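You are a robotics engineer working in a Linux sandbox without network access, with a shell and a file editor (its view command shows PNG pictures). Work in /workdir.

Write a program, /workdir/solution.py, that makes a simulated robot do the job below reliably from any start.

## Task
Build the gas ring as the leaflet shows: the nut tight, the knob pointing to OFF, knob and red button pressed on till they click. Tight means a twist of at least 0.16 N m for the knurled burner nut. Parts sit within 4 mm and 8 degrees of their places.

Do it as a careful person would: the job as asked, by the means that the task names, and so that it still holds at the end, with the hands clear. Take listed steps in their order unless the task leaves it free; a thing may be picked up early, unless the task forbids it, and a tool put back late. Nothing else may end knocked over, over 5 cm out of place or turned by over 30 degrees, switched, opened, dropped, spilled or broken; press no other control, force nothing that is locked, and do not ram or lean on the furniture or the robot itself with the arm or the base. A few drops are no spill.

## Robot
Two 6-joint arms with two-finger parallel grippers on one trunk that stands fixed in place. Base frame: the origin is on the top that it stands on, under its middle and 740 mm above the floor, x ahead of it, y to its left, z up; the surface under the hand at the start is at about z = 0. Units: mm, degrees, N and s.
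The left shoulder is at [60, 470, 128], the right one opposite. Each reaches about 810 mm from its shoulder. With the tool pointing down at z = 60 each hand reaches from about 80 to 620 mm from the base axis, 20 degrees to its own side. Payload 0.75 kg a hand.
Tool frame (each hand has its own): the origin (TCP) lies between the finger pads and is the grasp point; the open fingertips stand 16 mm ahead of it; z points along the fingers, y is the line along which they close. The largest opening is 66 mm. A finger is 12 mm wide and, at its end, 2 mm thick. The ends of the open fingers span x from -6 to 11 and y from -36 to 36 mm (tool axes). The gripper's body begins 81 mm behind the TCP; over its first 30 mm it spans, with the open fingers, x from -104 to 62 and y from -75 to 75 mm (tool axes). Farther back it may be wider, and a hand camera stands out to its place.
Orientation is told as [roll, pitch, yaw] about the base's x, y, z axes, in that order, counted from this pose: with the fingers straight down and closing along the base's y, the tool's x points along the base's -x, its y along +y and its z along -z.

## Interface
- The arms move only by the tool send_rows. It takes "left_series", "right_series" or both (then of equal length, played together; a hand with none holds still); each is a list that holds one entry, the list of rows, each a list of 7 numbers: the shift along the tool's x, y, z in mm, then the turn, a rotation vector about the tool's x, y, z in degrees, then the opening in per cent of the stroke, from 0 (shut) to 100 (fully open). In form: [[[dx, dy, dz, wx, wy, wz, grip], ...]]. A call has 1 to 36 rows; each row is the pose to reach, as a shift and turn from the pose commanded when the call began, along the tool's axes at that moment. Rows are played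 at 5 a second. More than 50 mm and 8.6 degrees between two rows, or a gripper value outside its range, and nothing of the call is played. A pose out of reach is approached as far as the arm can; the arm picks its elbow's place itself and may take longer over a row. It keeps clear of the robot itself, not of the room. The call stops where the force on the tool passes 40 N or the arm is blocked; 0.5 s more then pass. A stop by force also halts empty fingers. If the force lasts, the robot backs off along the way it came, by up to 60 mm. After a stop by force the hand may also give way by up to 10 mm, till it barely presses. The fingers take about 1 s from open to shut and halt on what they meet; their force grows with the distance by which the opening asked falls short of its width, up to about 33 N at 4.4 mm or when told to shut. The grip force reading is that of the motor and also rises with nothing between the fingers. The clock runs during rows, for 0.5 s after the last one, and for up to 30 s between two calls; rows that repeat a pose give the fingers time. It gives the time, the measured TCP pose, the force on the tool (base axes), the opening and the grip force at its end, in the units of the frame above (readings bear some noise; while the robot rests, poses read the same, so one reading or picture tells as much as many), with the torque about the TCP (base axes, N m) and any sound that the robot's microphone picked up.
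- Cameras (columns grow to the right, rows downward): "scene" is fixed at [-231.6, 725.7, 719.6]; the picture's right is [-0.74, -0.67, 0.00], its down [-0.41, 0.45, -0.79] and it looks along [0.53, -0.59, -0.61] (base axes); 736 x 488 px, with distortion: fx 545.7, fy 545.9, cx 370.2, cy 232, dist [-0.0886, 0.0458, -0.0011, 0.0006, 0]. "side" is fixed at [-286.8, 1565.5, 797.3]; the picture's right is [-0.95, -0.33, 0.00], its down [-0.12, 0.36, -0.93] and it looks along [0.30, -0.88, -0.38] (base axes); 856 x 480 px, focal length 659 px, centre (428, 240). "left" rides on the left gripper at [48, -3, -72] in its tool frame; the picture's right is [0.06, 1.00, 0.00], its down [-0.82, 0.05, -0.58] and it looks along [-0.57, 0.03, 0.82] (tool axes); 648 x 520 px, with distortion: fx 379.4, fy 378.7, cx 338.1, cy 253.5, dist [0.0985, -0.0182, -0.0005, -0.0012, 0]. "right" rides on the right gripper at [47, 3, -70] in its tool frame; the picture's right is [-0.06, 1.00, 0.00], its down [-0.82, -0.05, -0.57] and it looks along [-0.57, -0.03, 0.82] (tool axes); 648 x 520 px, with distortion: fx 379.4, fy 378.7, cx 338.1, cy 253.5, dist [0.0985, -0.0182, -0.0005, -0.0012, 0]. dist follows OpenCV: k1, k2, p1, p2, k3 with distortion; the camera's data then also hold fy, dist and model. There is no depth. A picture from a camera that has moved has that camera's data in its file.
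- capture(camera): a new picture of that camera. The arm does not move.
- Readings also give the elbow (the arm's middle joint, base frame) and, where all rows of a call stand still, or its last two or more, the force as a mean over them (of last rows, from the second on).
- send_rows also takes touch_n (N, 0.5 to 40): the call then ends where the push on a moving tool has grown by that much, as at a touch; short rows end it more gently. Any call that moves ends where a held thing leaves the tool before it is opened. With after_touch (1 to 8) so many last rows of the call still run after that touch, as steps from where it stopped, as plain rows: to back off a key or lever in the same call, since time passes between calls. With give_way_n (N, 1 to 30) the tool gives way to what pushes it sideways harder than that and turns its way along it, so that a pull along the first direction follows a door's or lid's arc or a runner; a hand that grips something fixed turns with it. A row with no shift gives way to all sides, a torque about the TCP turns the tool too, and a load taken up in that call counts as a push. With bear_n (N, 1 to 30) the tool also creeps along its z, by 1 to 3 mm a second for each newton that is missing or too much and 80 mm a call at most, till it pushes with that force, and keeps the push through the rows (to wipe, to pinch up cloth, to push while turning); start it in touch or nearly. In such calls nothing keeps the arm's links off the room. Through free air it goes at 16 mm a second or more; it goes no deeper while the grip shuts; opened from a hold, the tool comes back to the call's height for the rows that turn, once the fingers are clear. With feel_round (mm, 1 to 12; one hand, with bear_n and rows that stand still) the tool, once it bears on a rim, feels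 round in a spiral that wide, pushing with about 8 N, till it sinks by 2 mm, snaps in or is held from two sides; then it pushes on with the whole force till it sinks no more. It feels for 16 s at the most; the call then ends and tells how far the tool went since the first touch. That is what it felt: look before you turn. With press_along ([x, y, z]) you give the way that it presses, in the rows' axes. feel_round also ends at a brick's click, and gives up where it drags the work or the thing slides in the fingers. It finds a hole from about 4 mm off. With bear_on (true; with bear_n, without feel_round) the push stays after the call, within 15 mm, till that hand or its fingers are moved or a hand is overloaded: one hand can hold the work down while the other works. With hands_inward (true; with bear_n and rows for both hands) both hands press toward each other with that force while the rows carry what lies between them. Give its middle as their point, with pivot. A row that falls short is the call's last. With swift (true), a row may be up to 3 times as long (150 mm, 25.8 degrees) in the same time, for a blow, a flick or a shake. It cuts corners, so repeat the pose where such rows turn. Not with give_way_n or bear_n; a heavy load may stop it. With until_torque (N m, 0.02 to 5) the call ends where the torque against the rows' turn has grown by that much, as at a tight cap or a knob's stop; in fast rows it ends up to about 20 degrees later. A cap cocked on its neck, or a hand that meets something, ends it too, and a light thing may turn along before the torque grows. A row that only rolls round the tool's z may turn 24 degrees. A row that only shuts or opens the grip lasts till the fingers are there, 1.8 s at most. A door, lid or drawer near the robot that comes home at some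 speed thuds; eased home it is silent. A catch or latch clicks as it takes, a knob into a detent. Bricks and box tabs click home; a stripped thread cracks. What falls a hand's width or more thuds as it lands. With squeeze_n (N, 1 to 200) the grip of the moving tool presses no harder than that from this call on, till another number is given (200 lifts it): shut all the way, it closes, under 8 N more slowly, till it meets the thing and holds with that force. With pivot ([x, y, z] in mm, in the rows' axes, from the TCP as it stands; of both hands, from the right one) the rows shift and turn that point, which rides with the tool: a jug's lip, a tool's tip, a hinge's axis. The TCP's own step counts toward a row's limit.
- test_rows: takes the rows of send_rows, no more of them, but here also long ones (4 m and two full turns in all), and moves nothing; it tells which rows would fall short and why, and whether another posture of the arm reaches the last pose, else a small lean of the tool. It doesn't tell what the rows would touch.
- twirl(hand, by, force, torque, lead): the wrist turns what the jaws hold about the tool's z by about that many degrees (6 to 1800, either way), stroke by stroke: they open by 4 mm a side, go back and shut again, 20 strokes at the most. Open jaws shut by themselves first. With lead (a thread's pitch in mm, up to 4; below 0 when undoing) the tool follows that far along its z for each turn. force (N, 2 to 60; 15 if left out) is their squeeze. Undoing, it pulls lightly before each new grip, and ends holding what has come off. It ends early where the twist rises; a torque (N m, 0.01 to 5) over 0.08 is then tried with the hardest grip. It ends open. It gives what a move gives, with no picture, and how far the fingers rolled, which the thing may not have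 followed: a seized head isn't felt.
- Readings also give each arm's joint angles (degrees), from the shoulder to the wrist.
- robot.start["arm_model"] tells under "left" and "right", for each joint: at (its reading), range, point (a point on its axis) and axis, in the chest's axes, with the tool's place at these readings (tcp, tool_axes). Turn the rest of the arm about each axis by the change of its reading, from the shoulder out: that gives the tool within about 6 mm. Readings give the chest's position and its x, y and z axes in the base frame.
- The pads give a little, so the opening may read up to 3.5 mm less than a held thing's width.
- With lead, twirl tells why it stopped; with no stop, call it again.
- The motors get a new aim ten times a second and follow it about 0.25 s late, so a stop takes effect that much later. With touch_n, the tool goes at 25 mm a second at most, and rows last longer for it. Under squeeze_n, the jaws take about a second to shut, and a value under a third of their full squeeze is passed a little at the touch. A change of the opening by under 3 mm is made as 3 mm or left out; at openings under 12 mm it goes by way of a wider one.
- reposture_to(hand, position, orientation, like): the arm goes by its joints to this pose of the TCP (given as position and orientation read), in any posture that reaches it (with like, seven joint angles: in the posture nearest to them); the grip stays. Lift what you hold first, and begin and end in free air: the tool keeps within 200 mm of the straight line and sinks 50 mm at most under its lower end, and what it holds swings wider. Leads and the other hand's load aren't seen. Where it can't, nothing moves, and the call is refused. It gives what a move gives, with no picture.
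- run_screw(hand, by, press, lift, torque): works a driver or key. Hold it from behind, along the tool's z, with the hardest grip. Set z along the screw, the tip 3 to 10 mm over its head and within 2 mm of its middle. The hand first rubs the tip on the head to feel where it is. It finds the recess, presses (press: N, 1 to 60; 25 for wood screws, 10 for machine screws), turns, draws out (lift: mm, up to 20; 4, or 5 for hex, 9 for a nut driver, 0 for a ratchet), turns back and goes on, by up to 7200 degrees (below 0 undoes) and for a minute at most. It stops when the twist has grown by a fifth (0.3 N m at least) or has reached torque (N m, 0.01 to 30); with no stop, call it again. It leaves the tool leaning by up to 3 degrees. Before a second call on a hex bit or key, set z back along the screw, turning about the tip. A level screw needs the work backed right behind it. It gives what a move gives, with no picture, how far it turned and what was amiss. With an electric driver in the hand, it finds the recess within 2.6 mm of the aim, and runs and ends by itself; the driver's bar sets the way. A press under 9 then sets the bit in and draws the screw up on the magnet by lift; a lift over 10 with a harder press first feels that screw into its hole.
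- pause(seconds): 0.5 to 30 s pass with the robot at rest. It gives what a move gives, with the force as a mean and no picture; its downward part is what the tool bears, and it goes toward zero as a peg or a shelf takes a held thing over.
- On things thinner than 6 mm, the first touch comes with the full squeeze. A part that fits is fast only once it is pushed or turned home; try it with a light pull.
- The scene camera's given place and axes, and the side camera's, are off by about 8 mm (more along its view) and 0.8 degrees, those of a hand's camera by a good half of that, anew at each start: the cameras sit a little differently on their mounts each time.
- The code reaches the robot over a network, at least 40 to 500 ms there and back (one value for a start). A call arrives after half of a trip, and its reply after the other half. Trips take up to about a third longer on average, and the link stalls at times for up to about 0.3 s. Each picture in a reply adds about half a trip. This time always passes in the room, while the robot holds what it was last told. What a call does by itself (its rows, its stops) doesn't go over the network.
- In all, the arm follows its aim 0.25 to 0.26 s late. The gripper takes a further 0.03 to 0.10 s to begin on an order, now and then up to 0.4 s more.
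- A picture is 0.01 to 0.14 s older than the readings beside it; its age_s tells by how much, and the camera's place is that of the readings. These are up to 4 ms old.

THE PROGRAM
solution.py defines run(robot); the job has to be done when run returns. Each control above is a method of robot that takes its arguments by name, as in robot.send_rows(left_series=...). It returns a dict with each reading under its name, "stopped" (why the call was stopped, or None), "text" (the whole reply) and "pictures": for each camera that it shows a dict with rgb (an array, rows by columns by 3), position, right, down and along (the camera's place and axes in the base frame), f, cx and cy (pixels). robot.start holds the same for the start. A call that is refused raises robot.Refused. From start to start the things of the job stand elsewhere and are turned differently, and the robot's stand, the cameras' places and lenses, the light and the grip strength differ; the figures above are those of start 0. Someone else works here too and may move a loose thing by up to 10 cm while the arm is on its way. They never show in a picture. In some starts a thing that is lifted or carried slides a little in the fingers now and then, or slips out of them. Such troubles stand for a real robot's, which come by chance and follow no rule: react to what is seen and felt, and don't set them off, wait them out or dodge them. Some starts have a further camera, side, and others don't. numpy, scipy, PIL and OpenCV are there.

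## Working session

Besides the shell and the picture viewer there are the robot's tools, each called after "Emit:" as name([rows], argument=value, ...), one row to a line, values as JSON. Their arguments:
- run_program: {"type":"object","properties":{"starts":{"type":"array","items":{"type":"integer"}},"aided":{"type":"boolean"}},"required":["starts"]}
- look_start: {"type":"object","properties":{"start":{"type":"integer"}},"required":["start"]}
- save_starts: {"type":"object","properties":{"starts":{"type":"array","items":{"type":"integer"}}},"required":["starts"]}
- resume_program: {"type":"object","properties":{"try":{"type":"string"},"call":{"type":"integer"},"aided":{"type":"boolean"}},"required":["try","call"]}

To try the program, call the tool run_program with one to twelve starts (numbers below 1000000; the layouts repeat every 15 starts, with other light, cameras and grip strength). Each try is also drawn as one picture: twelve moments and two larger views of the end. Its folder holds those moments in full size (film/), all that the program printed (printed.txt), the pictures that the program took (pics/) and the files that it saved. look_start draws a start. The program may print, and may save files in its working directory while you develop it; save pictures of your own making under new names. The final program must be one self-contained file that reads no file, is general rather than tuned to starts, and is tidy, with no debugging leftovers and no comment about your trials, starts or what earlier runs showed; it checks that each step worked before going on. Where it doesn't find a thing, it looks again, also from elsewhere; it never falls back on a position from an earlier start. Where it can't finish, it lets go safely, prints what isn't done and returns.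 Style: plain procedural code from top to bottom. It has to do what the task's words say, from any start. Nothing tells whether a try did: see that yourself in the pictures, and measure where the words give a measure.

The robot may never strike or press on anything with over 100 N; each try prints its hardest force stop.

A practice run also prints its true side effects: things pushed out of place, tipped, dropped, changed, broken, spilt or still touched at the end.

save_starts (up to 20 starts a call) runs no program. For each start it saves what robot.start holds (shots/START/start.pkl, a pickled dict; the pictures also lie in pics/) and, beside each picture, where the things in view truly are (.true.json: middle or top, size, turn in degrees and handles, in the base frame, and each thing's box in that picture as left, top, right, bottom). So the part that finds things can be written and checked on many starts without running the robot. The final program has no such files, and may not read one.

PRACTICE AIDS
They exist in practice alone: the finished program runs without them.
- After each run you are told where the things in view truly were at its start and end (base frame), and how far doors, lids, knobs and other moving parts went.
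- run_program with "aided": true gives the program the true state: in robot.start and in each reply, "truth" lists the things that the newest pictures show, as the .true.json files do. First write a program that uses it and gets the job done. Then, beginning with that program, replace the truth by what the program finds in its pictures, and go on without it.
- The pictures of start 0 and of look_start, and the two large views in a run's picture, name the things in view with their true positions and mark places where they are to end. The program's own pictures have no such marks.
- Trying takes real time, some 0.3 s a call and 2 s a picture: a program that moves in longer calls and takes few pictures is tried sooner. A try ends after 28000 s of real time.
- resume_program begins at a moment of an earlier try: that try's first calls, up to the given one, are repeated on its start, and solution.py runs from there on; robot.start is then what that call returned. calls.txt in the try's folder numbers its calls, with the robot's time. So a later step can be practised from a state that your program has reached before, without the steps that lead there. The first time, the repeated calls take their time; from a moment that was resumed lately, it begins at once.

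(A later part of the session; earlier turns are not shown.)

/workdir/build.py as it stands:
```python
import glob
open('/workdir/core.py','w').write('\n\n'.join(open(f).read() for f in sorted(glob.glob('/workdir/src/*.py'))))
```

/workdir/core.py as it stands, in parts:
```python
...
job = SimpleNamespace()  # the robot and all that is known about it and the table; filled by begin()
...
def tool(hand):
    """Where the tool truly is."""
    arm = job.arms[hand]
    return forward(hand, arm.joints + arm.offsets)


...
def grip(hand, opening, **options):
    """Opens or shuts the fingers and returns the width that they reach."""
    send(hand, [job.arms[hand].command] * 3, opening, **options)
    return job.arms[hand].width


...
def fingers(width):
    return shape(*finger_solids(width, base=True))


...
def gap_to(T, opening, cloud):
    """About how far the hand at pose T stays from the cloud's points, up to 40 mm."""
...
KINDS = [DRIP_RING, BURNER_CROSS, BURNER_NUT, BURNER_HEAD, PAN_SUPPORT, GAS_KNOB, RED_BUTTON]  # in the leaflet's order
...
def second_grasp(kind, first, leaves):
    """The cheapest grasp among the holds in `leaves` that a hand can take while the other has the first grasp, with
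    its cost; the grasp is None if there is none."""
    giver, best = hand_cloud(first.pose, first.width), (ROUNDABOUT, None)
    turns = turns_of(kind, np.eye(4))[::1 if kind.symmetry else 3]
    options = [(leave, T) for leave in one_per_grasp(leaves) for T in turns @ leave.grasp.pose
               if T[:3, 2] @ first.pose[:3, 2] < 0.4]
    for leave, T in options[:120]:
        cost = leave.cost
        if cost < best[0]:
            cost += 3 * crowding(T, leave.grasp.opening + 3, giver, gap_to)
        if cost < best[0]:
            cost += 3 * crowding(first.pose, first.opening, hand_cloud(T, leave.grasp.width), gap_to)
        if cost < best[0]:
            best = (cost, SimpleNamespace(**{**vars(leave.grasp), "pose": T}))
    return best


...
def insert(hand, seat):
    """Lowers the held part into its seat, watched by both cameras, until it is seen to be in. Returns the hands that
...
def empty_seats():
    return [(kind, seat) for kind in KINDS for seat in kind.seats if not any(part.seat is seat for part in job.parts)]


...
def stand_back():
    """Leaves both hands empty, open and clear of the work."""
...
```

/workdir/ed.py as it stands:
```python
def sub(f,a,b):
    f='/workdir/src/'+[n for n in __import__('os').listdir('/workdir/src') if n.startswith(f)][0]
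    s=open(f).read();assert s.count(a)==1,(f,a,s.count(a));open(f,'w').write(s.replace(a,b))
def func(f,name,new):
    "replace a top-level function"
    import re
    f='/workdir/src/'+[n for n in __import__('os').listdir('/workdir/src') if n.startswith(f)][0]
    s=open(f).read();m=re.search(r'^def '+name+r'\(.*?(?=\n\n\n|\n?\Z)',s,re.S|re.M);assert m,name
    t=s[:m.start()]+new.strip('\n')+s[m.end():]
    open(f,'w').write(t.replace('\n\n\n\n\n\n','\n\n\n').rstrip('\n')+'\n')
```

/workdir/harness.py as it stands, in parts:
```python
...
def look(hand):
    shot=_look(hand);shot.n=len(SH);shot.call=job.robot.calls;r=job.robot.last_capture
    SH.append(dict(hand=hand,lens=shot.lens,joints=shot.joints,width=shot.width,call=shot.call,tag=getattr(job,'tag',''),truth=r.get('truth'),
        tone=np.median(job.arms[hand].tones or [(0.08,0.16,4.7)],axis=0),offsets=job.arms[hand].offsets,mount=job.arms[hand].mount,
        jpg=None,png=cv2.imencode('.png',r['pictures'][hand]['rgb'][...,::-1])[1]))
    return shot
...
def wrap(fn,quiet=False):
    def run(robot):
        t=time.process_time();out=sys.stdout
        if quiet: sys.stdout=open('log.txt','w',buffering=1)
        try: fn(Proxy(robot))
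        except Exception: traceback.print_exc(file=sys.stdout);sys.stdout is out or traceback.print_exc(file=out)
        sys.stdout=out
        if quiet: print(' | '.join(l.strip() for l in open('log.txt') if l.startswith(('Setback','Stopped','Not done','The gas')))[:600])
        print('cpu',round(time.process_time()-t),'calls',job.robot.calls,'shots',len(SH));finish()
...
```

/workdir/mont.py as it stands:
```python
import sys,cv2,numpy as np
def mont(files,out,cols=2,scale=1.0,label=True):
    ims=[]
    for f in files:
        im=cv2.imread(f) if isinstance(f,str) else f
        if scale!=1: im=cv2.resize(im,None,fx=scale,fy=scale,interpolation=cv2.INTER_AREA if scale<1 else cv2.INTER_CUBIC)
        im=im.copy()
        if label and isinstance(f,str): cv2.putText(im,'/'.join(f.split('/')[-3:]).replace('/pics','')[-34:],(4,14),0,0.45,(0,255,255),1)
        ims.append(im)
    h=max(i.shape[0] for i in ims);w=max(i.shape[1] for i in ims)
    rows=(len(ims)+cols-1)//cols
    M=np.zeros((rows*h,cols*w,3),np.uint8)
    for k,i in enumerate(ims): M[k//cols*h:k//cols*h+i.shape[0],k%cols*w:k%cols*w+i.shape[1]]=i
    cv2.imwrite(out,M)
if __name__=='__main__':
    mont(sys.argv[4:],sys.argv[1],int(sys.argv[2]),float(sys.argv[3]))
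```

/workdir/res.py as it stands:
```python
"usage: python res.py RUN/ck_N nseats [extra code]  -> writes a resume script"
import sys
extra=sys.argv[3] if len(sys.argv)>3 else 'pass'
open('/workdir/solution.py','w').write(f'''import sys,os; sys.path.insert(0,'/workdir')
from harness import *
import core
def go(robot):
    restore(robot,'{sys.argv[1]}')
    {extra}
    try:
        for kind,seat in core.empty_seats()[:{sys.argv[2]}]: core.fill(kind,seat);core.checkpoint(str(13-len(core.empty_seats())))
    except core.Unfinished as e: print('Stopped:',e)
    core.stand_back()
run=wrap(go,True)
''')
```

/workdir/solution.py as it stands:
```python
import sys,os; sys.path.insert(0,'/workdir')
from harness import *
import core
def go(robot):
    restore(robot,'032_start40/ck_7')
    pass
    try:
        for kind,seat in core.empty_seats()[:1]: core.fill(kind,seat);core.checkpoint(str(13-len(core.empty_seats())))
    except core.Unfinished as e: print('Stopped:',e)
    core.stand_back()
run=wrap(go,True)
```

```bash
cd /workdir && d=$(ls -d runs/* | tail -1); cut -c1-220 $d/log.txt | head -70
```

```text
[10]#0 inspect support [ 425. -162. 9.] 5.05 0.95 0.70
      truth 388 -160 28 yaw 0.0 tilt 4 | mine [ 387.6 -159.9   28.5] 0.1 5.1
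[10] plan 20 right 9.33 49.17
[14]#2 before grip [-0.83 0.27 0.1 0.05 0.4 0.24] 0.95 0.87
[17]#3 before grip [ 0.07 -0.01 -0.35 0.12 0.03 0.01] 0.92 0.87
[20] grip 8.30 [ 0.9 -1.4 -0.8 0.2 0.3 -0.2]
   [22 send_rows] stopped in row 6 (right hand): the held thing left the tool
Setback: the support has slipped out of the fingers.
[27] renewed right [-0.01 -0.55 -0.25 0.07 -0.03 -0.17] 868.70
[37] stand 0.75 [ 0.26 -0.37 0.79 0. -0.22 0.14]
[45]#6 inspect support [ 434.7 -162.8 26.3] 40.59 0.97 0.74
      truth 393 -159 24 yaw 11.0 tilt 42 | mine [ 392.3 -159.4   23.3] 10.7 40.6
[45] plan inf right 25.43 17.28
[48]#8 before grip [-0.4 -1.1 0.6 -0.4 -0. -0.6] 0.90 0.85
[52]#9 before grip [-0.4 0.4 1.2 -0. -0.5 0.3] 0.83 0.86
[55] grip 8.60 [-0.1 -0.4 -1. -0.1 -0. -0.1]
[64] sight [10, 11] [ 0.86 0.08 0.29 0.59 -0.06 0.44] [-0.43 -0.37 -0.25] [0.95 0.93] [246 153] miss
      truth 307 -91 161 yaw -59.0 tilt 9 | mine [305.4 -91.1 162. ] -59.1 9.6
[67]#12 before grip [ 0.64 0.8 0.56 -0.06 0.11 0.14] 0.95 0.64
[70]#13 before grip [ 0.74 -0.95 -0.85 -0.23 -0.16 -0.03] 0.96 0.70
[73] grip 21.10 [ 0.09 0.36 -0.77 0.12 0.21 -0.02]
Setback: the fingers have not closed on the support.
[87] stand 0.76 [-0.05 0.02 0.73 0.07 -0.16 -0. ]
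[97] sight [16, 17] [ 0.35 0.11 -0.19 0.73 -0.9 0.27] [-0.16 -0.23 -0.36] [0.93 0.92] [232 143] miss
      truth 321 -82 158 yaw -79.0 tilt 10 | mine [319.9 -82.3 158.3] -78.7 10.8
[100]#18 before grip [ 0.12 0.85 0.38 0.29 0.09 -0.18] 0.92 0.67
[103]#19 before grip [ 0.25 -0.7 0.07 -0.13 -0.01 0.07] 0.95 0.67
[106] grip 22.10 [-0.27 -0.64 -0.91 -0.08 -0.11 -0.05]
Setback: the fingers have not closed on the support.
[134] stand 0.76 [-0.05 -0.24 0.33 -0.05 -0.18 -0.06]
[142]#22 inspect support [ 312.9 -169.5 11.6] 27.57 0.93 0.65
      truth 272 -167 16 yaw 0.0 tilt 28 | mine [ 270.6 -167.4   15.7] 0.4 27.6
[142] plan inf right 24.00 17.43
[145]#24 before grip [-0.55 -0.44 0.32 0.13 -0.13 -0.19] 0.96 0.81
[148]#25 before grip [-0.21 -0.27 0.26 0. -0.45 0.05] 0.97 0.83
[152] grip 8.60 [-1.5 -0.8 -0.8 -0.2 0.4 0. ]
[161] sight [26, 27] [ 0.37 0.09 0.16 0.09 -0.19 0.06] [-0.42 -0.37 -0.33] [0.95 0.95] [260 154] miss
      truth 309 -91 157 yaw -59.0 tilt 9 | mine [307.  -90.7 157.8] -59.5 9.5
[164]#28 before grip [0.66 0.52 0.17 0.21 0.24 0.12] 0.93 0.60
[167]#29 before grip [ 0.8 -1.2 -0.1 -0.2 -0.1 -0.1] 0.96 0.71
[171] grip 20.80 [ 1.4 -0.2 0.6 -0.3 -0.3 0. ]
Setback: the fingers have not closed on the support.
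[185] stand 0.76 [ 0.09 -0.59 0.19 -0.15 -0.19 -0.03]
[195] sight [32, 33] [ 1.2 0.1 3.2 0. -3.9 -0.1] [ 0.22 -0.09 -0.44] [0.95 0.89] [240 140] miss
      truth 246 -84 161 yaw -99.0 tilt 10 | mine [245.1 -84.2 161.7] -98.4 10.3
[198]#34 before grip [-0. 2. -0.4 0.7 -0.1 -0.1] 0.92 0.68
[201]#35 before grip [-0.4 -1.2 -0.4 0.5 -0.1 -0. ] 0.93 0.71
[205] grip 17.90 [ 0.3 -0.7 -1. 0.2 -0.1 0.2]
Setback: the fingers have not closed on the support.
[219] stand 0.76 [-0.15 0.69 0.62 -0.01 -0.11 0.09]
[229] sight [38, 39] [-1.2 0.1 0.4 0.2 1.4 -0.1] [-0.19 -0.15 0.01] [0.91 0.91] [247 175] miss
      truth 335 -82 155 yaw -99.0 tilt 9 | mine [333.4 -82.3 155.9] -99.1 8.7
[232]#40 before grip [-0.01 0.32 0.09 0.31 -0.15 -0.05] 0.93 0.79
[235]#41 before grip [-0.03 -0.63 0. -0.35 0.04 -0.11] 0.95 0.80
[239] grip 18.70 [-0.5 -0.69 -0.37 -0.03 -0.07 -0.22]
Setback: the fingers have not closed on the support.
[265] stand 0.75 [-0.01 0.22 1.01 0.06 -0.14 0.03]
[273]#44 inspect support [ 311.8 -169.1 11.5] 27.96 0.93 0.67
      truth 270 -166 16 yaw 0.0 tilt 28 | mine [ 269.5 -166.9   15.3] 0.2 28.0
[273] plan inf right 24.26 17.04
[276]#46 before grip [-0.77 -0.48 0.56 -0.11 -0.12 -0.01] 0.95 0.82
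[279]#47 before grip [-0.39 -0.13 0.65 0.02 -0.35 0.06] 0.97 0.85
[282] grip 8.30 [-0.12 -0.48 -0.47 0.01 0.21 0.18]
[291] sight [48, 49] [ 0.43 0.09 0.42 0.21 -0.31 -0.02] [-0.4 -0.35 -0.3 ] [0.94 0.9 ] [233 152] miss
      truth 308 -90 158 yaw -60.0 tilt 9 | mine [305.8 -90.  158.5] -59.8 9.7
[294]#50 before grip [0.84 0.81 0.26 0.33 0.34 0.2 ] 0.94 0.62
[299]#51 before grip [ 0.7 -1. -0.4 -0.2 -0.1 0.1] 0.90 0.70
[305] grip 20.80 [-0.07 0.22 -0.15 0.13 0.18 -0.28]
Setback: the fingers have not closed on the support.
[319] stand 0.75 [ 0. -0.41 0.31 -0.02 -0.2 -0.11]
```

```bash
cd /workdir && cat vm.py; python vm.py 036_start40 2 0.9 6 10 11 13
```

```text
import sys,glob,cv2
from mont import mont
run=sorted(glob.glob(f'/workdir/runs/{sys.argv[1]}*'))[-1] if 'start' not in sys.argv[1] else '/workdir/runs/'+sys.argv[1]
ids=[int(a) for a in sys.argv[4:]];sc=float(sys.argv[3])
mont([cv2.imread(f'{run}/vis/{i:03d}.jpg') for i in ids],'/workdir/v/a.png',int(sys.argv[2]),sc)
```

View /workdir/v/a.png

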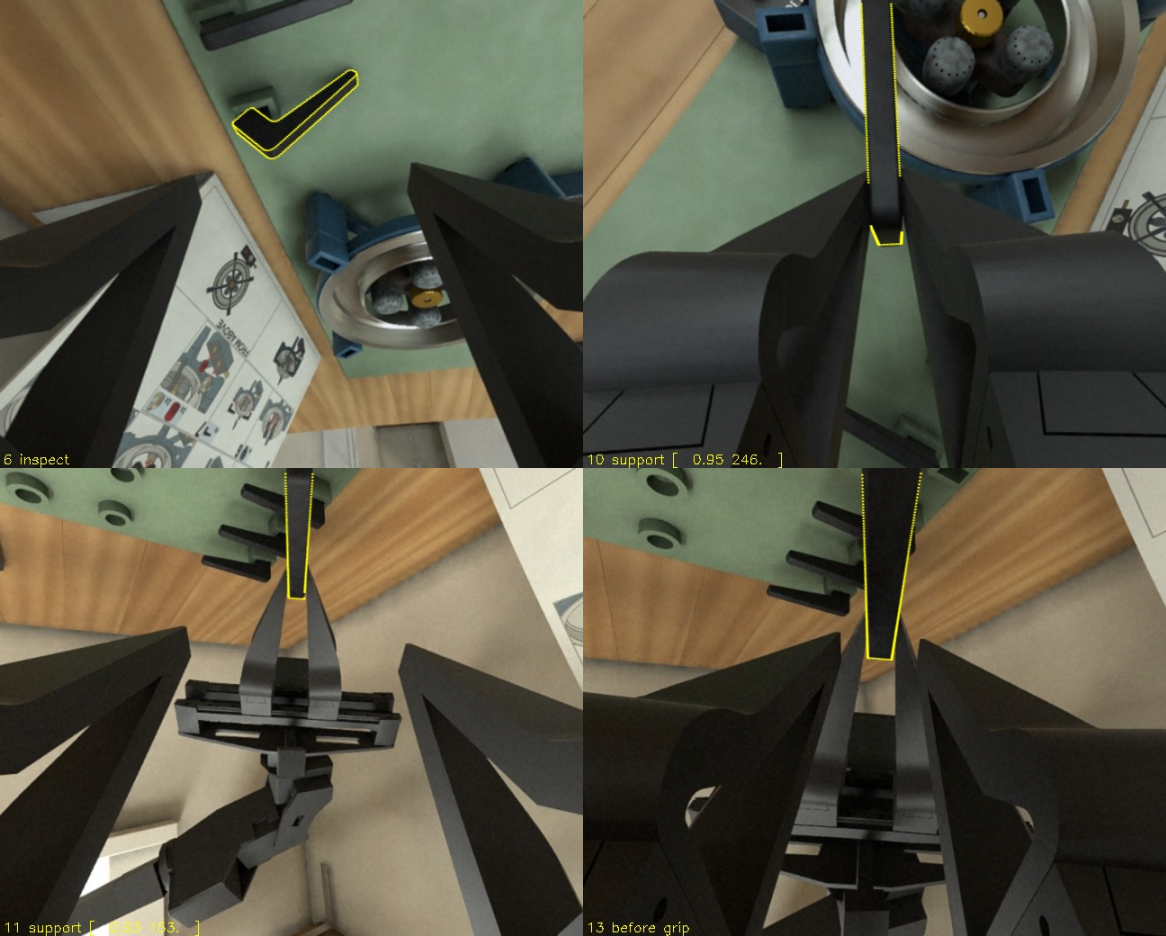

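```bash
cd /workdir && export OMP_NUM_THREADS=1 && python - <<'EOF'
from ed import *
sub('8',"""        cost = leave.cost
        if cost < best[0]:
""","""        cost = leave.cost if leave.cost < best[0] and gap_to(T, leave.grasp.width, giver) > 1.5 else np.inf
        if cost < best[0]:
""")
EOF
python build.py; python res.py 032_start40/ck_7 6
```

```text
(no output)
```

Emit:
resume_program(try="032_start40", call=522, aided=true)

```text
start 40: the program ran to its end; ended at 1353 s after 333 calls; force stops 0; side effects: none; picture: runs/037_start40/film.png
truly, at the start (base frame, mm): gas ring stand middle [290.0, 46.0, 48.0], turned -95.0 degrees; steel drip ring middle [342.0, 285.0, 21.0], turned -90.0 degrees; burner cross middle [149.0, -166.0, 17.0], turned 14.0 degrees; burner head middle [228.0, -369.0, 25.0], turned -1.0 degrees; burner head middle [303.0, -418.0, 17.0], turned -18.0 degrees; burner head middle [177.0, -372.0, 25.0], turned 14.0 degrees; burner head middle [456.0, -422.0, 17.0], turned -2.0 degrees; pan support middle [388.0, -160.0, 28.0], turned 0.0 degrees; pan support middle [388.0, -218.0, 29.0], turned 0.0 degrees; pan support middle [388.0, -276.0, 29.0], turned 0.0 degrees; pan support middle [388.0, -334.0, 29.0], turned 0.0 degrees; knurled burner nut middle [189.0, 210.0, 16.0], turned -90.0 degrees; gas knob middle [190.0, 450.0, 13.0], turned 163.0 degrees; igniter button middle [216.0, 263.0, 18.0], turned -96.0 degrees; green parts board middle [307.0, 20.0, 14.0], turned -90.0 degrees; gas ring leaflet middle [580.0, 105.0, 133.0], turned -90.0 degrees
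truly, at the end (base frame, mm): gas ring stand middle [290.0, 46.0, 48.0], turned -95.0 degrees; steel drip ring middle [318.0, 43.0, 70.0], turned -14.0 degrees; burner cross middle [318.0, 44.0, 54.0], turned -94.0 degrees; burner head middle [314.0, 5.0, 69.0], turned -26.0 degrees; burner head middle [320.0, 81.0, 69.0], turned -27.0 degrees; burner head middle [280.0, 46.0, 69.0], turned 164.0 degrees; burner head middle [355.0, 41.0, 69.0], turned -141.0 degrees; pan support middle [385.0, 102.0, 86.0], turned 40.0 degrees; pan support middle [249.0, -14.0, 86.0], turned -140.0 degrees; pan support middle [259.0, 112.0, 86.0], turned 130.0 degrees; pan support middle [375.0, -24.0, 86.0], turned -50.0 degrees; knurled burner nut middle [317.0, 44.0, 72.0], turned 7.0 degrees; gas knob middle [176.0, 55.0, 58.0], turned -94.0 degrees; igniter button middle [171.0, 2.0, 55.0], turned -129.0 degrees

cpu 29 calls 333 shots 74
```

```bash
cd /workdir && d=$(ls -d runs/* | tail -1); grep -v 'truth\|before grip\|renewed\| over \|sight' $d/log.txt | cut -c1-170 | head -70
```

```text
[10]#0 inspect support [ 424.3 -162.6 9.3] 4.18 0.95 0.71
[10] plan 20 right 8.53 48.63
[20] grip 8.30 [ 1.4 -0.7 -0.8 -0. -0. -0. ]
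[39] mouth [-0.3 1. 21.4 0.6 -0.1 -0.3] F [1.2 0.8 0.8] w 8.30
   [40 send_rows] the right tool went since the first touch: [0.0, -1.1, -19.1] | stopped in row 2 (right hand): it sank and bears again, or is held from two sides
[40] felt [ 1.1 0.6 -0.4 1.4 -0.9 -0.1] F [-1.8 -3.3 2. ] w 8.30
checkpoint 8 call 48
[58]#12 inspect support [ 423.4 -281.1 8.8] 3.94 0.91 0.72
[58] plan 20 right 15.18 43.77
[70] grip 8.30 [ 0.09 0.24 0.13 -0.1 0.24 -0.05]
[91] mouth [-0.8 -0.6 8.2 -0.4 0.2 -0. ] F [ 7.9 12.1 -0.5] w 8.30
[92] down [-0.54 -0.73 -0.21 -0.06 0.31 0.03] F [ 1.5 0.9 -2.1] w 8.30
checkpoint 9 call 100
[110]#24 inspect support [ 423.9 -220.7 8.9] 4.15 0.92 0.71
[110] plan 20 right 0.03 4.15
[124] grip 8.30 [ 0.46 0.26 0.51 0.23 -0.25 -0.12]
[142] mouth [-0.7 0.3 13.6 0.1 -0.1 0.1] F [ 0.2 0.1 -0.2] w 8.30
[143] down [-0.67 0.16 -0.37 -0.03 -0.08 0.19] F [0.4 0.3 2.8] w 8.30
checkpoint 10 call 151
[160]#36 inspect support [ 423.2 -339.2 8.9] 4.30 0.84 0.71
[160] plan 20 right 0.98 10.89
[169] grip 8.30 [ 0.76 0.42 -0.17 -0.08 -0.17 0.07]
[185] mouth [ 0.1 0.7 16.7 0.1 0.1 -0.1] F [6.3 5.8 0.4] w 8.30
[186] down [-0.4 1.2 0.5 0.2 -0.2 -0.1] F [ 0. -1. 2.7] w 8.30
checkpoint 11 call 194
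[204]#48 inspect knob [198.1 450.2 0.2] 0.58 0.89 0.90
[208] plan 20 left 9.64 29.45
[217] grip 31.20 [-0.71 0.12 0.48 -0.07 -0. -0.14]
[236] mouth [ 0.4 0.3 1.5 -0.3 -0. 0.1] F [-1.4 0. 1.8] w 31.20
[259] touch [ 0.26 -0.64 0.34 -0.24 -0.16 -0.02] F [ 0.1 -0.9 2.1] w 0.00
[260] pressed [-0.3 -0.5 -1.1 -0.1 0.1 -0. ] F [ 0.6 -3.8 10.7] w 0.00
[261] pressed [-0.4 -0.5 -1.1 -0.2 0.1 0.1] F [-0.8 -0.5 9.7] w 0.00
[262] pressed [-0.2 -1.4 -1.1 -0.3 0. -0. ] F [ 0.2 -1.6 16.3] w 0.00
[263] pressed [-0.3 -1.5 -1.2 -0.3 0. 0.1] F [ 1.2 -2.2 18.5] w 0.00
   [264 send_rows] heard: snap
[264] pressed [-0.5 -1. -2.3 -0.3 0.1 0.1] F [ 0.5 -0.6 24. ] w 0.00
checkpoint 12 call 269
[275]#61 inspect button [222.1 261.9 8.5] 0.30 0.96 0.94
[275] plan 20 left 0.00 0.30
[285] grip 17.70 [ 0.68 0.56 -0.69 0.15 -0.08 0.59]
[300] mouth [ 1.4 -0.5 7.9 -0.3 -0.3 -0.2] F [-0.4 1.5 18.2] w 16.90
[302] mouth [ 0.6 -0. 2. -0. -0.2 0. ] F [ 0. -1.4 3.5] w 16.90
[320] touch [ 0.09 -0.06 0.04 -0.02 0.01 0.1 ] F [ 1.1 -1.3 2.7] w 0.00
[321] pressed [ 0. -1.3 -0.3 -0.4 -0.2 0.1] F [ 0.4 0.2 13.3] w 0.00
[322] pressed [ 0. -1.3 -0.3 -0.4 -0.2 0.1] F [-0.7 -1.9 15.6] w 0.00
[323] pressed [ 0. -1.1 -0.3 -0.4 -0.2 0.1] F [ 1.3 -2.3 17.6] w 0.00
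[324] pressed [ 0.1 -1.2 -0.4 -0.4 -0.2 0.1] F [ 0.3 -1.9 17. ] w 0.00
   [325 send_rows] heard: snap
[325] pressed [-0.05 -0.29 -0.93 -0.35 -0.26 -0.01] F [ 0.6 1.2 28. ] w 0.00
checkpoint 13 call 330
```

```bash
cd /workdir && sed -n 1,14p runs/037_start40/log.txt | cut -c1-200; for r in 036_start40 037_start40; do sed -n 538,548p runs/$r/calls.txt; done; python - <<'EOF'
import glob,re,numpy as np
# first sight after each grip: slides
for f in sorted(glob.glob('runs/03[027]_start*/log.txt')+glob.glob('runs/027_start*/log.txt')):
    out=[];g=False;k=''
    for l in open(f):
        m=re.search(r'inspect (\w+)',l)
        if m:k=m[1]
        if re.match(r'\[\d+\] grip',l):g=True
        m=re.match(r'\[\d+\] sight \[.*?\] \[(.*?)\]',l)
        if m and g:
            g=False;x=np.array(m[1].split(),float)
            if np.hypot(x[0],x[2])>2 or abs(x[4])>7: out.append(f'{k}({x[0]:.0f},{x[2]:.0f},{x[4]:.0f}°)')
    print(f[5:16],*out)
EOF
```

```text
[10]#0 inspect support [ 424.3 -162.6 9.3] 4.18 0.95 0.71
      truth 388 -160 28 yaw 0.0 tilt 4 | mine [ 387.1 -160.3   29.1] 0.2 4.2
[10] plan 20 right 8.53 48.63
[14]#2 before grip [-0.53 0.16 -0.04 -0.24 0.21 0.05] 0.97 0.87
[17]#3 before grip [ 0.22 -0.17 -0.61 -0. -0.01 -0.05] 0.96 0.87
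[20] grip 8.30 [ 1.4 -0.7 -0.8 -0. -0. -0. ]
[29] sight [4, 5] [ 0.2 0.1 0.4 -0. 2. 0. ] [-0.86 -0.02 -0.67] [-1.4 -0.9 0.2 0.1 0. 0.1] [0.97 0.78 0.25 0.7 ] [214 146 28 206] miss [ 2.5 1. 51.3 1.1 -1.4 -0.2]
      truth 387 104 139 yaw 40.0 tilt 2 | mine [385.8 103.  139. ] 40.2 1.8
[32] sight [6, 7] [ 0.12 0.19 -0.14 -0.26 -0.26 -0.25] [-0.7 -0.53 -0.38] [ 0.62 -0.69 0.17 -0.08 -0.01 0.33] [0.95 0.79 0.33 0.71] [214 143 27 199] miss [-1.8 1.4 32.7 -0.3 -0. 0.1]
      truth 384 104 121 yaw 41.0 tilt 1 | mine [382.9 103.  121.6] 40.8 0.4
[38] over [-1.9 1. 24.3 0.1 0.1 0.2] F [2. 5.6 1. ] w 8.30
[39] mouth [-0.3 1. 21.4 0.6 -0.1 -0.3] F [1.2 0.8 0.8] w 8.30
   [40 send_rows] the right tool went since the first touch: [0.0, -1.1, -19.1] | stopped in row 2 (right hand): it sank and bears again, or is held from two sides
[40] felt [ 1.1 0.6 -0.4 1.4 -0.9 -0.1] F [-1.8 -3.3 2. ] w 8.30
538 852.0 s send_rows
539 852.1 s capture
540 853.8 s send_rows
541 855.0 s send_rows
542 856.6 s send_rows
543 858.8 s send_rows
544 861.1 s send_rows
545 862.3 s send_rows
546 864.3 s send_rows
547 865.9 s send_rows
548 867.9 s send_rows
538 851.7 s send_rows
539 851.8 s capture
540 853.7 s send_rows
541 854.9 s send_rows
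542 856.3 s send_rows
543 858.3 s send_rows
544 860.1 s send_rows
545 860.2 s test_rows
546 864.4 s send_rows
547 865.6 s send_rows
548 865.8 s test_rows
027_start16
027_start20 head(1,-1,8°) support(5,2,-4°)
027_start21 nut(-2,5,1°) head(1,6,7°) support(1,-2,0°)
027_start22 drip(2,-1,1°) knob(-2,4,2°)
027_start28 drip(0,2,0°)
027_start29 head(1,6,-0°) support(0,-3,4°)
030_start27 drip(4,-1,0°)
030_start30 drip(2,-1,-0°) support(-3,2,1°)
030_start32 knob(-1,2,1°)
030_start33
030_start34 support(1,-3,1°) support(0,-2,1°)
030_start38 drip(-4,-0,0°) nut(-3,4,-2°) head(-1,2,5°) support(2,-4,-0°)
030_start39 support(-4,-1,3°)
030_start40
030_start41 drip(5,-1,0°)
032_start27
032_start38 drip(-4,-0,-0°) nut(-2,2,-0°) head(-2,2,13°) support(3,6,-5°)
032_start40 drip(-0,5,0°)
032_start43 drip(5,-0,0°) head(0,-1,-8°)
037_start40
```

```bash
cd /workdir && cat > drop_dev.py <<'EOF'
import sys,os; sys.path.insert(0,'/workdir')
from harness import *
import core
_pick=core.pick;done=set();rng=np.random.default_rng()
def pick(part,hold):
    h=_pick(part,hold);n=len(core.empty_seats())
    if n not in done:
        done.add(n);a=job.arms[h];print('DROP',part.kind.name)
        d=rng.normal(size=3)*(2,2,0)@core.tool(h)[:3,:3];o=100*min(a.grasp.width+5,66)/66
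        job.robot.send_rows(**{h+'_series':[[[*map(float,d*k),0,0,0,o] for k in (1,2,3,4,2,0)]]})
        core.grip(h,0)
    return h
core.pick=pick
_fill=core.fill
def fill(kind,seat):
    try:_fill(kind,seat)
    except core.Unfinished as e:
        print('Stopped:',e)
        if kind in core.KINDS[:2]: raise
        core.stand_back()
        p=next((p for p in job.parts if p.kind is kind and p.seat is None),None)
        if p: p.seat=seat
core.fill=fill;core.ATTEMPTS=5;core.review=lambda:None
run=wrap(core.run,True)
EOF
cp drop_dev.py solution.py; python - <<'EOF'
s=open('/workdir/harness.py').read()
s=s.replace("if l.startswith(('Setback','Stopped','Not done','The gas')))[:600])","if l.startswith(('Setback','Stopped','Not done','The gas'))).replace('Setback: the ','').replace(' has slipped out of the fingers.',' slip')[:700])")
s=s.replace("jpg=None,png=cv2.imencode('.png',r['pictures'][hand]['rgb'][...,::-1])[1]","jpg=None,png=cv2.imencode('.png',r['pictures'][hand]['rgb'][...,::-1])[1]")
open('/workdir/harness.py','w').write(s)
EOF
```

```text
(no output)
```

Emit:
run_program(starts=[45,49,54,46], aided=true)

```text
start 45: the program ran to its end; ended at 2922 s after 2001 calls; force stops 0; side effects: none; picture: runs/038_start45/film.png
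truly, at the start (base frame, mm): gas ring stand middle [305.0, 4.0, 48.0], turned -91.0 degrees; steel drip ring middle [342.0, 285.0, 21.0], turned -90.0 degrees; burner cross middle [267.0, -185.0, 18.0], turned 178.0 degrees; burner head middle [184.0, -319.0, 25.0], turned 142.0 degrees; burner head middle [207.0, -422.0, 17.0], turned -15.0 degrees; burner head middle [126.0, -330.0, 17.0], turned 145.0 degrees; burner head middle [454.0, -409.0, 17.0], turned -158.0 degrees; pan support middle [388.0, -160.0, 28.0], turned 0.0 degrees; pan support middle [388.0, -218.0, 29.0], turned 0.0 degrees; pan support middle [388.0, -276.0, 29.0], turned 0.0 degrees; pan support middle [388.0, -334.0, 29.0], turned 0.0 degrees; knurled burner nut middle [180.0, 240.0, 16.0], turned 83.0 degrees; gas knob middle [44.0, 308.0, 13.0], turned -43.0 degrees; igniter button middle [189.0, 282.0, 18.0], turned -90.0 degrees
truly, at the end (base frame, mm): gas ring stand middle [305.0, 3.0, 48.0], turned -91.0 degrees; steel drip ring middle [333.0, 3.0, 70.0], turned -11.0 degrees; burner cross middle [332.0, 3.0, 54.0], turned -89.0 degrees; burner head middle [114.0, -297.0, 14.0], turned -14.0 degrees; burner head middle [331.0, 40.0, 69.0], turned -52.0 degrees; burner head middle [126.0, -330.0, 17.0], turned 145.0 degrees; burner head middle [370.0, 3.0, 69.0], turned -111.0 degrees; pan support middle [270.0, 67.0, 86.0], turned 134.0 degrees; pan support middle [394.0, -62.0, 86.0], turned -46.0 degrees; pan support middle [268.0, -59.0, 86.0], turned -136.0 degrees; pan support middle [274.0, -174.0, 16.0], turned -1.0 degrees; knurled burner nut middle [332.0, 3.0, 72.0], turned -138.0 degrees; gas knob middle [190.0, 6.0, 58.0], turned -90.0 degrees; igniter button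 middle [189.0, -48.0, 55.0], turned 70.0 degrees
drip ring slip | cross is not where it was. | cross slip | nut slip | head slip | head or its place cannot be made out. | head or its place cannot be made out. | head slip | head slip | Stopped: no loose head was found | Stopped: no loose head was found | support slip | fingers have not closed on the support. | fingers have not closed on the support. | support cannot be passed to the left hand. | support cannot be passed to the left hand. | Stopped: the support could not be fitted | support slip | support slip | support slip | knob slip | button slip | Stopped: no loose head was found | Not done: head.
cpu 322 calls 2001 shots 447

start 49: the program ran to its end; ended at 2969 s after 1891 calls; force stops 2, the hardest at 62 N; side effects: none; picture: runs/038_start49/film.png
truly, at the start (base frame, mm): gas ring stand middle [302.0, 20.0, 48.0], turned -90.0 degrees; steel drip ring middle [341.0, 375.0, 21.0], turned -90.0 degrees; burner cross middle [232.0, -175.0, 18.0], turned -90.0 degrees; burner head middle [115.0, -328.0, 17.0], turned 111.0 degrees; burner head middle [288.0, -424.0, 17.0], turned -97.0 degrees; burner head middle [164.0, -270.0, 25.0], turned -99.0 degrees; burner head middle [298.0, -290.0, 25.0], turned 13.0 degrees; pan support middle [388.0, -160.0, 28.0], turned 0.0 degrees; pan support middle [388.0, -218.0, 29.0], turned 0.0 degrees; pan support middle [388.0, -276.0, 29.0], turned 0.0 degrees; pan support middle [388.0, -334.0, 29.0], turned 0.0 degrees; knurled burner nut middle [163.0, 280.0, 16.0], turned -84.0 degrees; gas knob middle [11.0, 305.0, 13.0], turned -125.0 degrees; igniter button middle [165.0, 170.0, 18.0], turned -35.0 degrees; green parts board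 middle [307.0, 20.0, 14.0], turned -90.0 degrees
truly, at the end (base frame, mm): gas ring stand middle [302.0, 20.0, 48.0], turned -90.0 degrees; steel drip ring middle [329.0, 19.0, 70.0], turned -10.0 degrees; burner cross middle [329.0, 20.0, 54.0], turned -178.0 degrees; burner head middle [328.0, 58.0, 69.0], turned -31.0 degrees; burner head middle [366.0, 22.0, 69.0], turned 57.0 degrees; burner head middle [330.0, -18.0, 69.0], turned 85.0 degrees; burner head middle [291.0, 19.0, 69.0], turned 96.0 degrees; pan support middle [393.0, -43.0, 86.0], turned -45.0 degrees; pan support middle [392.0, 83.0, 86.0], turned 45.0 degrees; pan support middle [245.0, -442.0, 5.0], turned 176.0 degrees; pan support middle [265.0, -43.0, 86.0], turned -135.0 degrees; knurled burner nut middle [329.0, 20.0, 72.0], turned 123.0 degrees; gas knob middle [187.0, 20.0, 58.0], turned -90.0 degrees; igniter button middle [165.0, 170.0, 18.0], turned -35.0 degrees
drip ring slip | cross slip | nut slip | head slip | head slip | head slip | head slip | left hand cannot get to the head. | head cannot be passed to the left hand. | support slip | support slip | support slip | support cannot be lined up with its place. | support slip | fingers have not closed on the support. | support slip | fingers have not closed on the support. | fingers have not closed on the support. | Stopped: the support could not be fitted | support slip | support slip | knob slip | fingers have not closed on the button. | fingers have not closed on the button. | fingers have not closed on the button. | fingers have not closed on the button. | fingers have not closed on the button.
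cpu 248 calls 1891 shots 369

start 54: the program ran to its end; ended at 3919 s after 2205 calls; force stops 2, the hardest at 45 N; side effects: none; picture: runs/038_start54/film.png
truly, at the start (base frame, mm): gas ring stand middle [302.0, 20.0, 48.0], turned -90.0 degrees; steel drip ring middle [342.0, 285.0, 21.0], turned -90.0 degrees; burner cross middle [232.0, -175.0, 18.0], turned -90.0 degrees; burner head middle [93.0, -345.0, 17.0], turned 146.0 degrees; burner head middle [147.0, -245.0, 17.0], turned -23.0 degrees; burner head middle [244.0, -259.0, 25.0], turned 172.0 degrees; burner head middle [458.0, -399.0, 17.0], turned -160.0 degrees; pan support middle [388.0, -160.0, 28.0], turned 0.0 degrees; pan support middle [388.0, -218.0, 29.0], turned 0.0 degrees; pan support middle [388.0, -276.0, 29.0], turned 0.0 degrees; pan support middle [388.0, -334.0, 29.0], turned 0.0 degrees; knurled burner nut middle [184.0, 179.0, 16.0], turned -166.0 degrees; gas knob middle [185.0, 389.0, 21.0], turned 96.0 degrees; igniter button middle [189.0, 282.0, 18.0], turned -90.0 degrees; green parts board middle [307.0, 20.0, 14.0], turned -90.0 degrees; gas ring leaflet middle [580.0, 20.0, 133.0], turned -90.0 degrees
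truly, at the end (base frame, mm): gas ring stand middle [303.0, 23.0, 48.0], turned -90.0 degrees; steel drip ring middle [332.0, 23.0, 70.0], turned -101.0 degrees; burner cross middle [330.0, 23.0, 54.0], turned -177.0 degrees; burner head middle [93.0, -345.0, 17.0], turned 146.0 degrees; burner head middle [119.0, -331.0, 14.0], turned -125.0 degrees; burner head middle [328.0, 60.0, 69.0], turned 81.0 degrees; burner head middle [529.0, -196.0, 15.0], turned -94.0 degrees; pan support middle [272.0, -169.0, 16.0], turned -1.0 degrees; pan support middle [394.0, -40.0, 86.0], turned -45.0 degrees; pan support middle [267.0, -40.0, 86.0], turned -135.0 degrees; pan support middle [268.0, 86.0, 86.0], turned 135.0 degrees; knurled burner nut middle [330.0, 23.0, 72.0], turned -22.0 degrees; gas knob middle [188.0, 23.0, 58.0], turned -90.0 degrees; igniter button middle [299.0, -230.0, 18.0], turned -113.0 degrees
drip ring slip | cross slip | nut slip | head slip | fingers have not closed on the head. | fingers have not closed on the head. | fingers have not closed on the head. | fingers have not closed on the head. | Stopped: the head could not be fitted | head slip | head slip | Stopped: no loose head was found | Stopped: no loose head was found | support slip | support cannot be passed to the left hand. | support cannot be passed to the left hand. | support cannot be passed to the left hand. | support cannot be passed to the left hand. | Stopped: the support could not be fitted | support slip | fingers have not closed on the support. | fingers have not closed on the support. | support cannot be pa
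cpu 314 calls 2205 shots 511

start 46: the program ran to its end; ended at 3268 s after 1857 calls; force stops 0; side effects: none; picture: runs/038_start46/film.png
truly, at the start (base frame, mm): gas ring stand middle [318.0, 31.0, 48.0], turned -87.0 degrees; steel drip ring middle [342.0, 285.0, 21.0], turned -90.0 degrees; burner cross middle [232.0, -175.0, 18.0], turned -90.0 degrees; burner head middle [158.0, -303.0, 25.0], turned -57.0 degrees; burner head middle [308.0, -341.0, 25.0], turned -84.0 degrees; burner head middle [231.0, -401.0, 17.0], turned 16.0 degrees; burner head middle [515.0, -264.0, 17.0], turned -90.0 degrees; pan support middle [388.0, -160.0, 28.0], turned 0.0 degrees; pan support middle [388.0, -218.0, 29.0], turned 0.0 degrees; pan support middle [388.0, -276.0, 29.0], turned 0.0 degrees; pan support middle [388.0, -334.0, 29.0], turned 0.0 degrees; knurled burner nut middle [159.0, 226.0, 16.0], turned 7.0 degrees; gas knob middle [274.0, 459.0, 13.0], turned -147.0 degrees; igniter button middle [215.0, 239.0, 18.0], turned -66.0 degrees; green parts board middle [307.0, 20.0, 14.0], turned -90.0 degrees; gas ring leaflet middle [581.0, 36.0, 133.0], turned -91.0 degrees
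truly, at the end (base frame, mm): gas ring stand middle [318.0, 31.0, 48.0], turned -87.0 degrees; steel drip ring middle [345.0, 34.0, 70.0], turned -6.0 degrees; burner cross middle [345.0, 33.0, 54.0], turned -173.0 degrees; burner head middle [307.0, 28.0, 69.0], turned 96.0 degrees; burner head middle [341.0, 70.0, 69.0], turned 45.0 degrees; burner head middle [383.0, 38.0, 69.0], turned 139.0 degrees; burner head middle [351.0, -5.0, 69.0], turned -57.0 degrees; pan support middle [286.0, -34.0, 86.0], turned -132.0 degrees; pan support middle [412.0, -27.0, 86.0], turned -42.0 degrees; pan support middle [267.0, -170.0, 16.0], turned -1.0 degrees; pan support middle [278.0, 92.0, 86.0], turned 138.0 degrees; knurled burner nut middle [345.0, 33.0, 72.0], turned 102.0 degrees; gas knob middle [204.0, 25.0, 58.0], turned -86.0 degrees; igniter button middle [207.0, -29.0, 55.0], turned -79.0 degrees
drip ring slip | cross slip | nut slip | nut slip | head slip | head slip | head slip | head slip | head slip | head does not go in. | head has turned in the fingers. | support slip | support cannot be passed to the left hand. | support cannot be passed to the left hand. | support cannot be passed to the left hand. | support cannot be passed to the left hand. | Stopped: the support could not be fitted | support slip | support slip | fingers have not closed on the support. | support slip | support cannot be passed to the left hand. | knob slip | button slip | The gas ring is built.
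cpu 233 calls 1857 shots 397
```

```bash
cd /workdir && cat > lg.py <<'EOF'
"python lg.py RUN from_call to_call [full]"
import sys,re,glob
f=sorted(glob.glob(f'/workdir/runs/{sys.argv[1]}*'))[-1]+'/log.txt';a,b=int(sys.argv[2]),int(sys.argv[3]);c=0;mode=sys.argv[4] if len(sys.argv)>4 else ''
for l in open(f):
    m=re.match(r'\s*\[(\d+)',l)
    if m:c=int(m[1])
    if not a<=c<=b:continue
    if mode=='s':
        if l.startswith(('Setback','Stopped','checkpoint')):print(c,l.strip().replace('Setback: the ','').replace(' has slipped out of the fingers.',' slip').replace('checkpoint','ck')[:45],end=' | ')
    elif mode=='full' or not re.search(r'renewed|\] stand|\] over|pressed|held thing left',l): print(re.sub(r' +',' ',l.rstrip())[:200])
EOF
for s in 45 49 54 46; do echo; echo == $s; python lg.py 038_start$s 0 9999 s; done
```

```text
== 45
86 ck 0 call 86 | 104 drip ring slip | 166 ck 1 call 166 | 181 cross is not where it was. | 218 cross slip | 281 ck 2 call 281 | 300 nut slip | 464 ck 3 call 464 | 483 head slip | 528 head or its place cannot be made out. | 550 head or its place cannot be made out. | 655 ck 4 call 655 | 674 head slip | 785 ck 5 call 785 | 804 head slip | 1020 Stopped: no loose head was found | 1020 ck 6 call 1022 | 1169 Stopped: no loose head was found | 1169 ck 6 call 1171 | 1187 support slip | 1225 fingers have not closed on the support. | 1260 fingers have not closed on the support. | 1292 support cannot be passed to the left hand. | 1329 support cannot be passed to the left hand. | 1329 Stopped: the support could not be fitted | 1329 ck 7 call 1341 | 1356 support slip | 1417 ck 8 call 1417 | 1439 support slip | 1540 ck 9 call 1540 | 1593 support slip | 1655 ck 10 call 1655 | 1676 knob slip | 1764 ck 11 call 1769 | 1785 button slip | 1875 ck 12 call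 1880 | 1962 Stopped: no loose head was found | 1962 ck 12 call 2001 | 
== 49
85 ck 0 call 85 | 103 drip ring slip | 163 ck 1 call 163 | 182 cross slip | 245 ck 2 call 245 | 264 nut slip | 421 ck 3 call 421 | 440 head slip | 524 ck 4 call 524 | 542 head slip | 619 ck 5 call 619 | 641 head slip | 700 ck 6 call 700 | 727 head slip | 783 left hand cannot get to the head. | 804 head cannot be passed to the left hand. | 897 ck 7 call 897 | 919 support slip | 957 support slip | 990 support slip | 1079 support cannot be lined up with its place. | 1119 ck 8 call 1119 | 1143 support slip | 1218 fingers have not closed on the support. | 1233 support slip | 1300 fingers have not closed on the support. | 1338 fingers have not closed on the support. | 1338 Stopped: the support could not be fitted | 1342 ck 9 call 1342 | 1364 support slip | 1421 ck 10 call 1421 | 1445 support slip | 1500 ck 11 call 1500 | 1543 knob slip | 1708 ck 12 call 1708 | 1742 fingers have not closed on the button. | 1779 fingers have not closed on the button. | 1816 fingers have not closed on the button. | 1852 fingers have not closed on the button. | 1889 fingers have not closed on the button. | 1889 Stopped: the button could not be fitted | 1891 ck 13 call 1891 | 
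== 54
85 ck 0 call 85 | 103 drip ring slip | 164 ck 1 call 164 | 183 cross slip | 247 ck 2 call 247 | 266 nut slip | 421 ck 3 call 421 | 440 head slip | 500 fingers have not closed on the head. | 533 fingers have not closed on the head. | 564 fingers have not closed on the head. | 595 fingers have not closed on the head. | 595 Stopped: the head could not be fitted | 595 ck 4 call 602 | 618 head slip | 710 ck 5 call 710 | 729 head slip | 926 Stopped: no loose head was found | 926 ck 6 call 928 | 926 Stopped: no loose head was found | 926 ck 6 call 1032 | 1047 support slip | 1082 support cannot be passed to the left hand. | 1118 support cannot be passed to the left hand. | 1154 support cannot be passed to the left hand. | 1190 support cannot be passed to the left hand. | 1190 Stopped: the support could not be fitted | 1190 ck 7 call 1202 | 1220 support slip | 1257 fingers have not closed on the support. | 1288 fingers have not closed on the support. | 1318 support cannot be passed to the left hand. | 1407 ck 8 call 1407 | 1427 support slip | 1492 ck 9 call 1492 | 1510 support slip | 1569 ck 10 call 1569 | 1592 knob slip | 1668 ck 11 call 1673 | 1688 button slip | 1805 button does not go in. | 1908 button does not go in. | 2007 button does not go in. | 2079 button cannot be lined up with its place. | 2079 Stopped: the button could not be fitted | 2091 ck 12 call 2101 | 2091 Stopped: no loose head was found | 2091 ck 12 call 2205 | 
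== 46
85 ck 0 call 85 | 107 drip ring slip | 166 ck 1 call 166 | 189 cross slip | 246 ck 2 call 246 | 266 nut slip | 297 nut slip | 444 ck 3 call 444 | 468 head slip | 578 ck 4 call 578 | 601 head slip | 696 ck 5 call 696 | 717 head slip | 787 head slip | 853 ck 6 call 853 | 876 head slip | 982 head does not go in. | 1006 head has turned in the fingers. | 1101 ck 7 call 1101 | 1125 support slip | 1166 support cannot be passed to the left hand. | 1202 support cannot be passed to the left hand. | 1238 support cannot be passed to the left hand. | 1274 support cannot be passed to the left hand. | 1274 Stopped: the support could not be fitted | 1276 ck 8 call 1276 | 1298 support slip | 1377 ck 9 call 1377 | 1400 support slip | 1445 fingers have not closed on the support. | 1523 ck 10 call 1523 | 1545 support slip | 1585 support cannot be passed to the left hand. | 1663 ck 11 call 1663 | 1686 knob slip | 1763 ck 12 call 1763 | 1783 button slip | 1854 ck 13 call 1854 | 
```

```bash
cd /workdir && echo 45a; python lg.py 038_start45 483 560; echo 45b; python lg.py 038_start45 786 905; echo 54; python lg.py 038_start54 440 535;  python lg.py 038_start54 729 800
```

```text
45a
[483] grip 29.20 [-0.6 -0.6 -1.7 -0.2 -0.1 -0.3]
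DROP head
Setback: the head has slipped out of the fingers.
[509]#108 inspect head [ 432.4 -428.3 -4.9] 3.99 0.75 0.87
 truth 439 -424 14 yaw 178.0 tilt 61 | mine [ 436.1 -428.4 12.1] 6.6 4.0
[509] plan 20 right 0.57 6.01
[512]#110 before grip [ 0.1 1.2 -1.6 0.3 -0.6 0.5] 0.58 0.84
[515]#111 before grip [ 0.6 -0.5 -3.2 0.9 -0.1 -0.3] 0.60 0.75
[518] grip 33.10 [ 1.1 0.3 0.2 0.2 -0.3 0.1]
[528] sight [112, 113] [ 1.9 -1.4 -6. 0. -5. 0.1] [-0.04 -0.74 -0.13] [-0.5 1.5 -0.4 0.1 -0. 4.4] [0.39 0.28 0.81 0.92] [201 69 239 279] miss [ 4. -1.6 44.5 -1.8 4.7 -0. ]
 truth 372 1 113 yaw 20.0 tilt 88 | mine [374.6 4.1 113.5] -162.2 4.9
Setback: the head or its place cannot be made out.
[550] sight [116, 117] [-0.6 -2.2 0.7 -0.9 2.5 -0.1] [ 0.3 -0.18 -0.37] [-0.24 0.02 -0.56 0.03 0.08 0.21] [0.36 0.37 0.84 0.89] [207 70 170 270] miss [ 3.6 3.1 36.4 -1. -2.5 -0. ]
 truth 369 6 105 yaw 5.0 tilt 88 | mine [372.1 8.8 105.2] -177.0 2.9
Setback: the head or its place cannot be made out.
45b
[794]#164 inspect head [ 179.2 -318.3 9.1] 1.49 0.72 0.90
 truth 184 -319 25 yaw 142.0 tilt 0 | mine [ 183.4 -318.8 26.1] -1.7 1.5
[795] plan 20 right 0.01 1.49
[798]#166 before grip [ 0.48 0.24 0.36 0.39 -0.13 -0.19] 0.91 0.94
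[801]#167 before grip [-0.67 0.65 -0.48 0.5 0.18 -0.03] 0.93 0.94
[804] grip 29.20 [ 0.11 0.14 -0.86 -0.18 -0. 0.1 ]
DROP head
Setback: the head has slipped out of the fingers.
[839] askew [0.52 0.47 0.47 0.44 0.43 0.42 0.41 0.4 0.39 0.36 0.36 0.36 0.36 0.35 0.33 0.32] 0.36 0.15
[839] usual or askew None None
[839]#172 not found head [ 180.5 -316.5 77.4]
[839]#173 not found head [ 180.5 -316.5 77.4]
[839]#174 not found head [ 180.5 -316.5 77.4]
[866] askew [0.24 0.24 0.23 0.23 0.22 0.22 0.21 0.2 0.2 0.2 0.19 0.19 0.17 0.17 0.16 0.13] 0.26 -0.00
[866] usual or askew None None
[866]#180 not found head [-67.2 196.2 16.6]
[866]#181 not found head [-67.2 196.2 16.6]
[866]#182 not found head [-67.2 196.2 16.6]
[905]#193 inspect head [ 121.1 -329.4 -0. ] 3.40 0.73 0.68
 truth 126 -330 17 yaw 145.0 tilt 0 | mine [ 124.9 -329.4 16.9] 0.3 3.4
54
[440] grip 29.10 [-0.97 0.75 0.55 0.07 -0.22 0.33]
DROP head
Setback: the head has slipped out of the fingers.
[474] askew [0.31 0.3 0.24 0.24 0.23 0.23 0.23 0.22 0.22 0.22 0.22 0.22 0.21 0.21 0.21 0.19] 0.28 -0.01
[474] usual or askew None None
[474]#101 not found head [ 458.7 -394.2 85. ]
[474]#102 not found head [ 458.7 -394.2 85. ]
[474]#103 not found head [ 458.7 -394.2 85. ]
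[490]#107 inspect head [ 535.3 -203.4 -1. ] 2.33 0.76 0.61
 truth 539 -205 14 yaw -164.0 tilt 61 | mine [ 533.8 -205.1 16. ] -1.5 2.3
[490] plan 20 right 1.69 22.27
[494]#109 before grip [ 0.2 0.2 -1.9 -0. -0. 0.1] 0.55 0.58
[497]#110 before grip [ 0.15 0.28 -0.56 -0.05 -0.05 -0.1 ] 0.50 0.55
[500] grip 36.20 [ 0.56 0.06 0.9 -0.17 -0.27 0.3 ]
Setback: the fingers have not closed on the head.
[522]#113 inspect head [ 532. -204.9 -0.9] 1.60 0.76 0.60
 truth 536 -205 14 yaw -168.0 tilt 62 | mine [ 530.3 -206. 16.1] -3.8 1.6
[522] plan 20 right 3.36 21.00
[526]#115 before grip [-0.04 0.56 -0.37 0.05 0.01 0.04] 0.49 0.58
[529]#116 before grip [ 0.12 0.15 0.02 0.01 -0.06 -0.07] 0.42 0.61
[533] grip 36.10 [ 0.1 0.4 -1. 0.1 -0. -0.6]
Setback: the fingers have not closed on the head.
[729] grip 29.20 [ 0.5 -0.3 -1. 0.1 0.2 0.1]
DROP head
Setback: the head has slipped out of the fingers.
[766] askew [0.26 0.25 0.25 0.24 0.24 0.24 0.24 0.23 0.23 0.23 0.23 0.23 0.23 0.23 0.22 0.2 ] 0.27 -0.00
[766] usual or askew None None
[766]#159 not found head [ 147.3 -240.1 70.6]
[766]#160 not found head [ 147.3 -240.1 70.6]
[766]#161 not found head [ 147.3 -240.1 70.6]
[791] askew [0.57 0.57 0.57 0.57 0.57 0.57 0.57 0.56 0.56 0.56 0.55 0.55 0.53 0.46 0.37 0.35] 0.31 0.29
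[791] usual or askew None None
[791]#167 not found head [ 462.4 -144.5 26.7]
[791]#168 not found head [ 462.4 -144.5 26.7]
[791]#169 not found head [ 462.4 -144.5 26.7]
```

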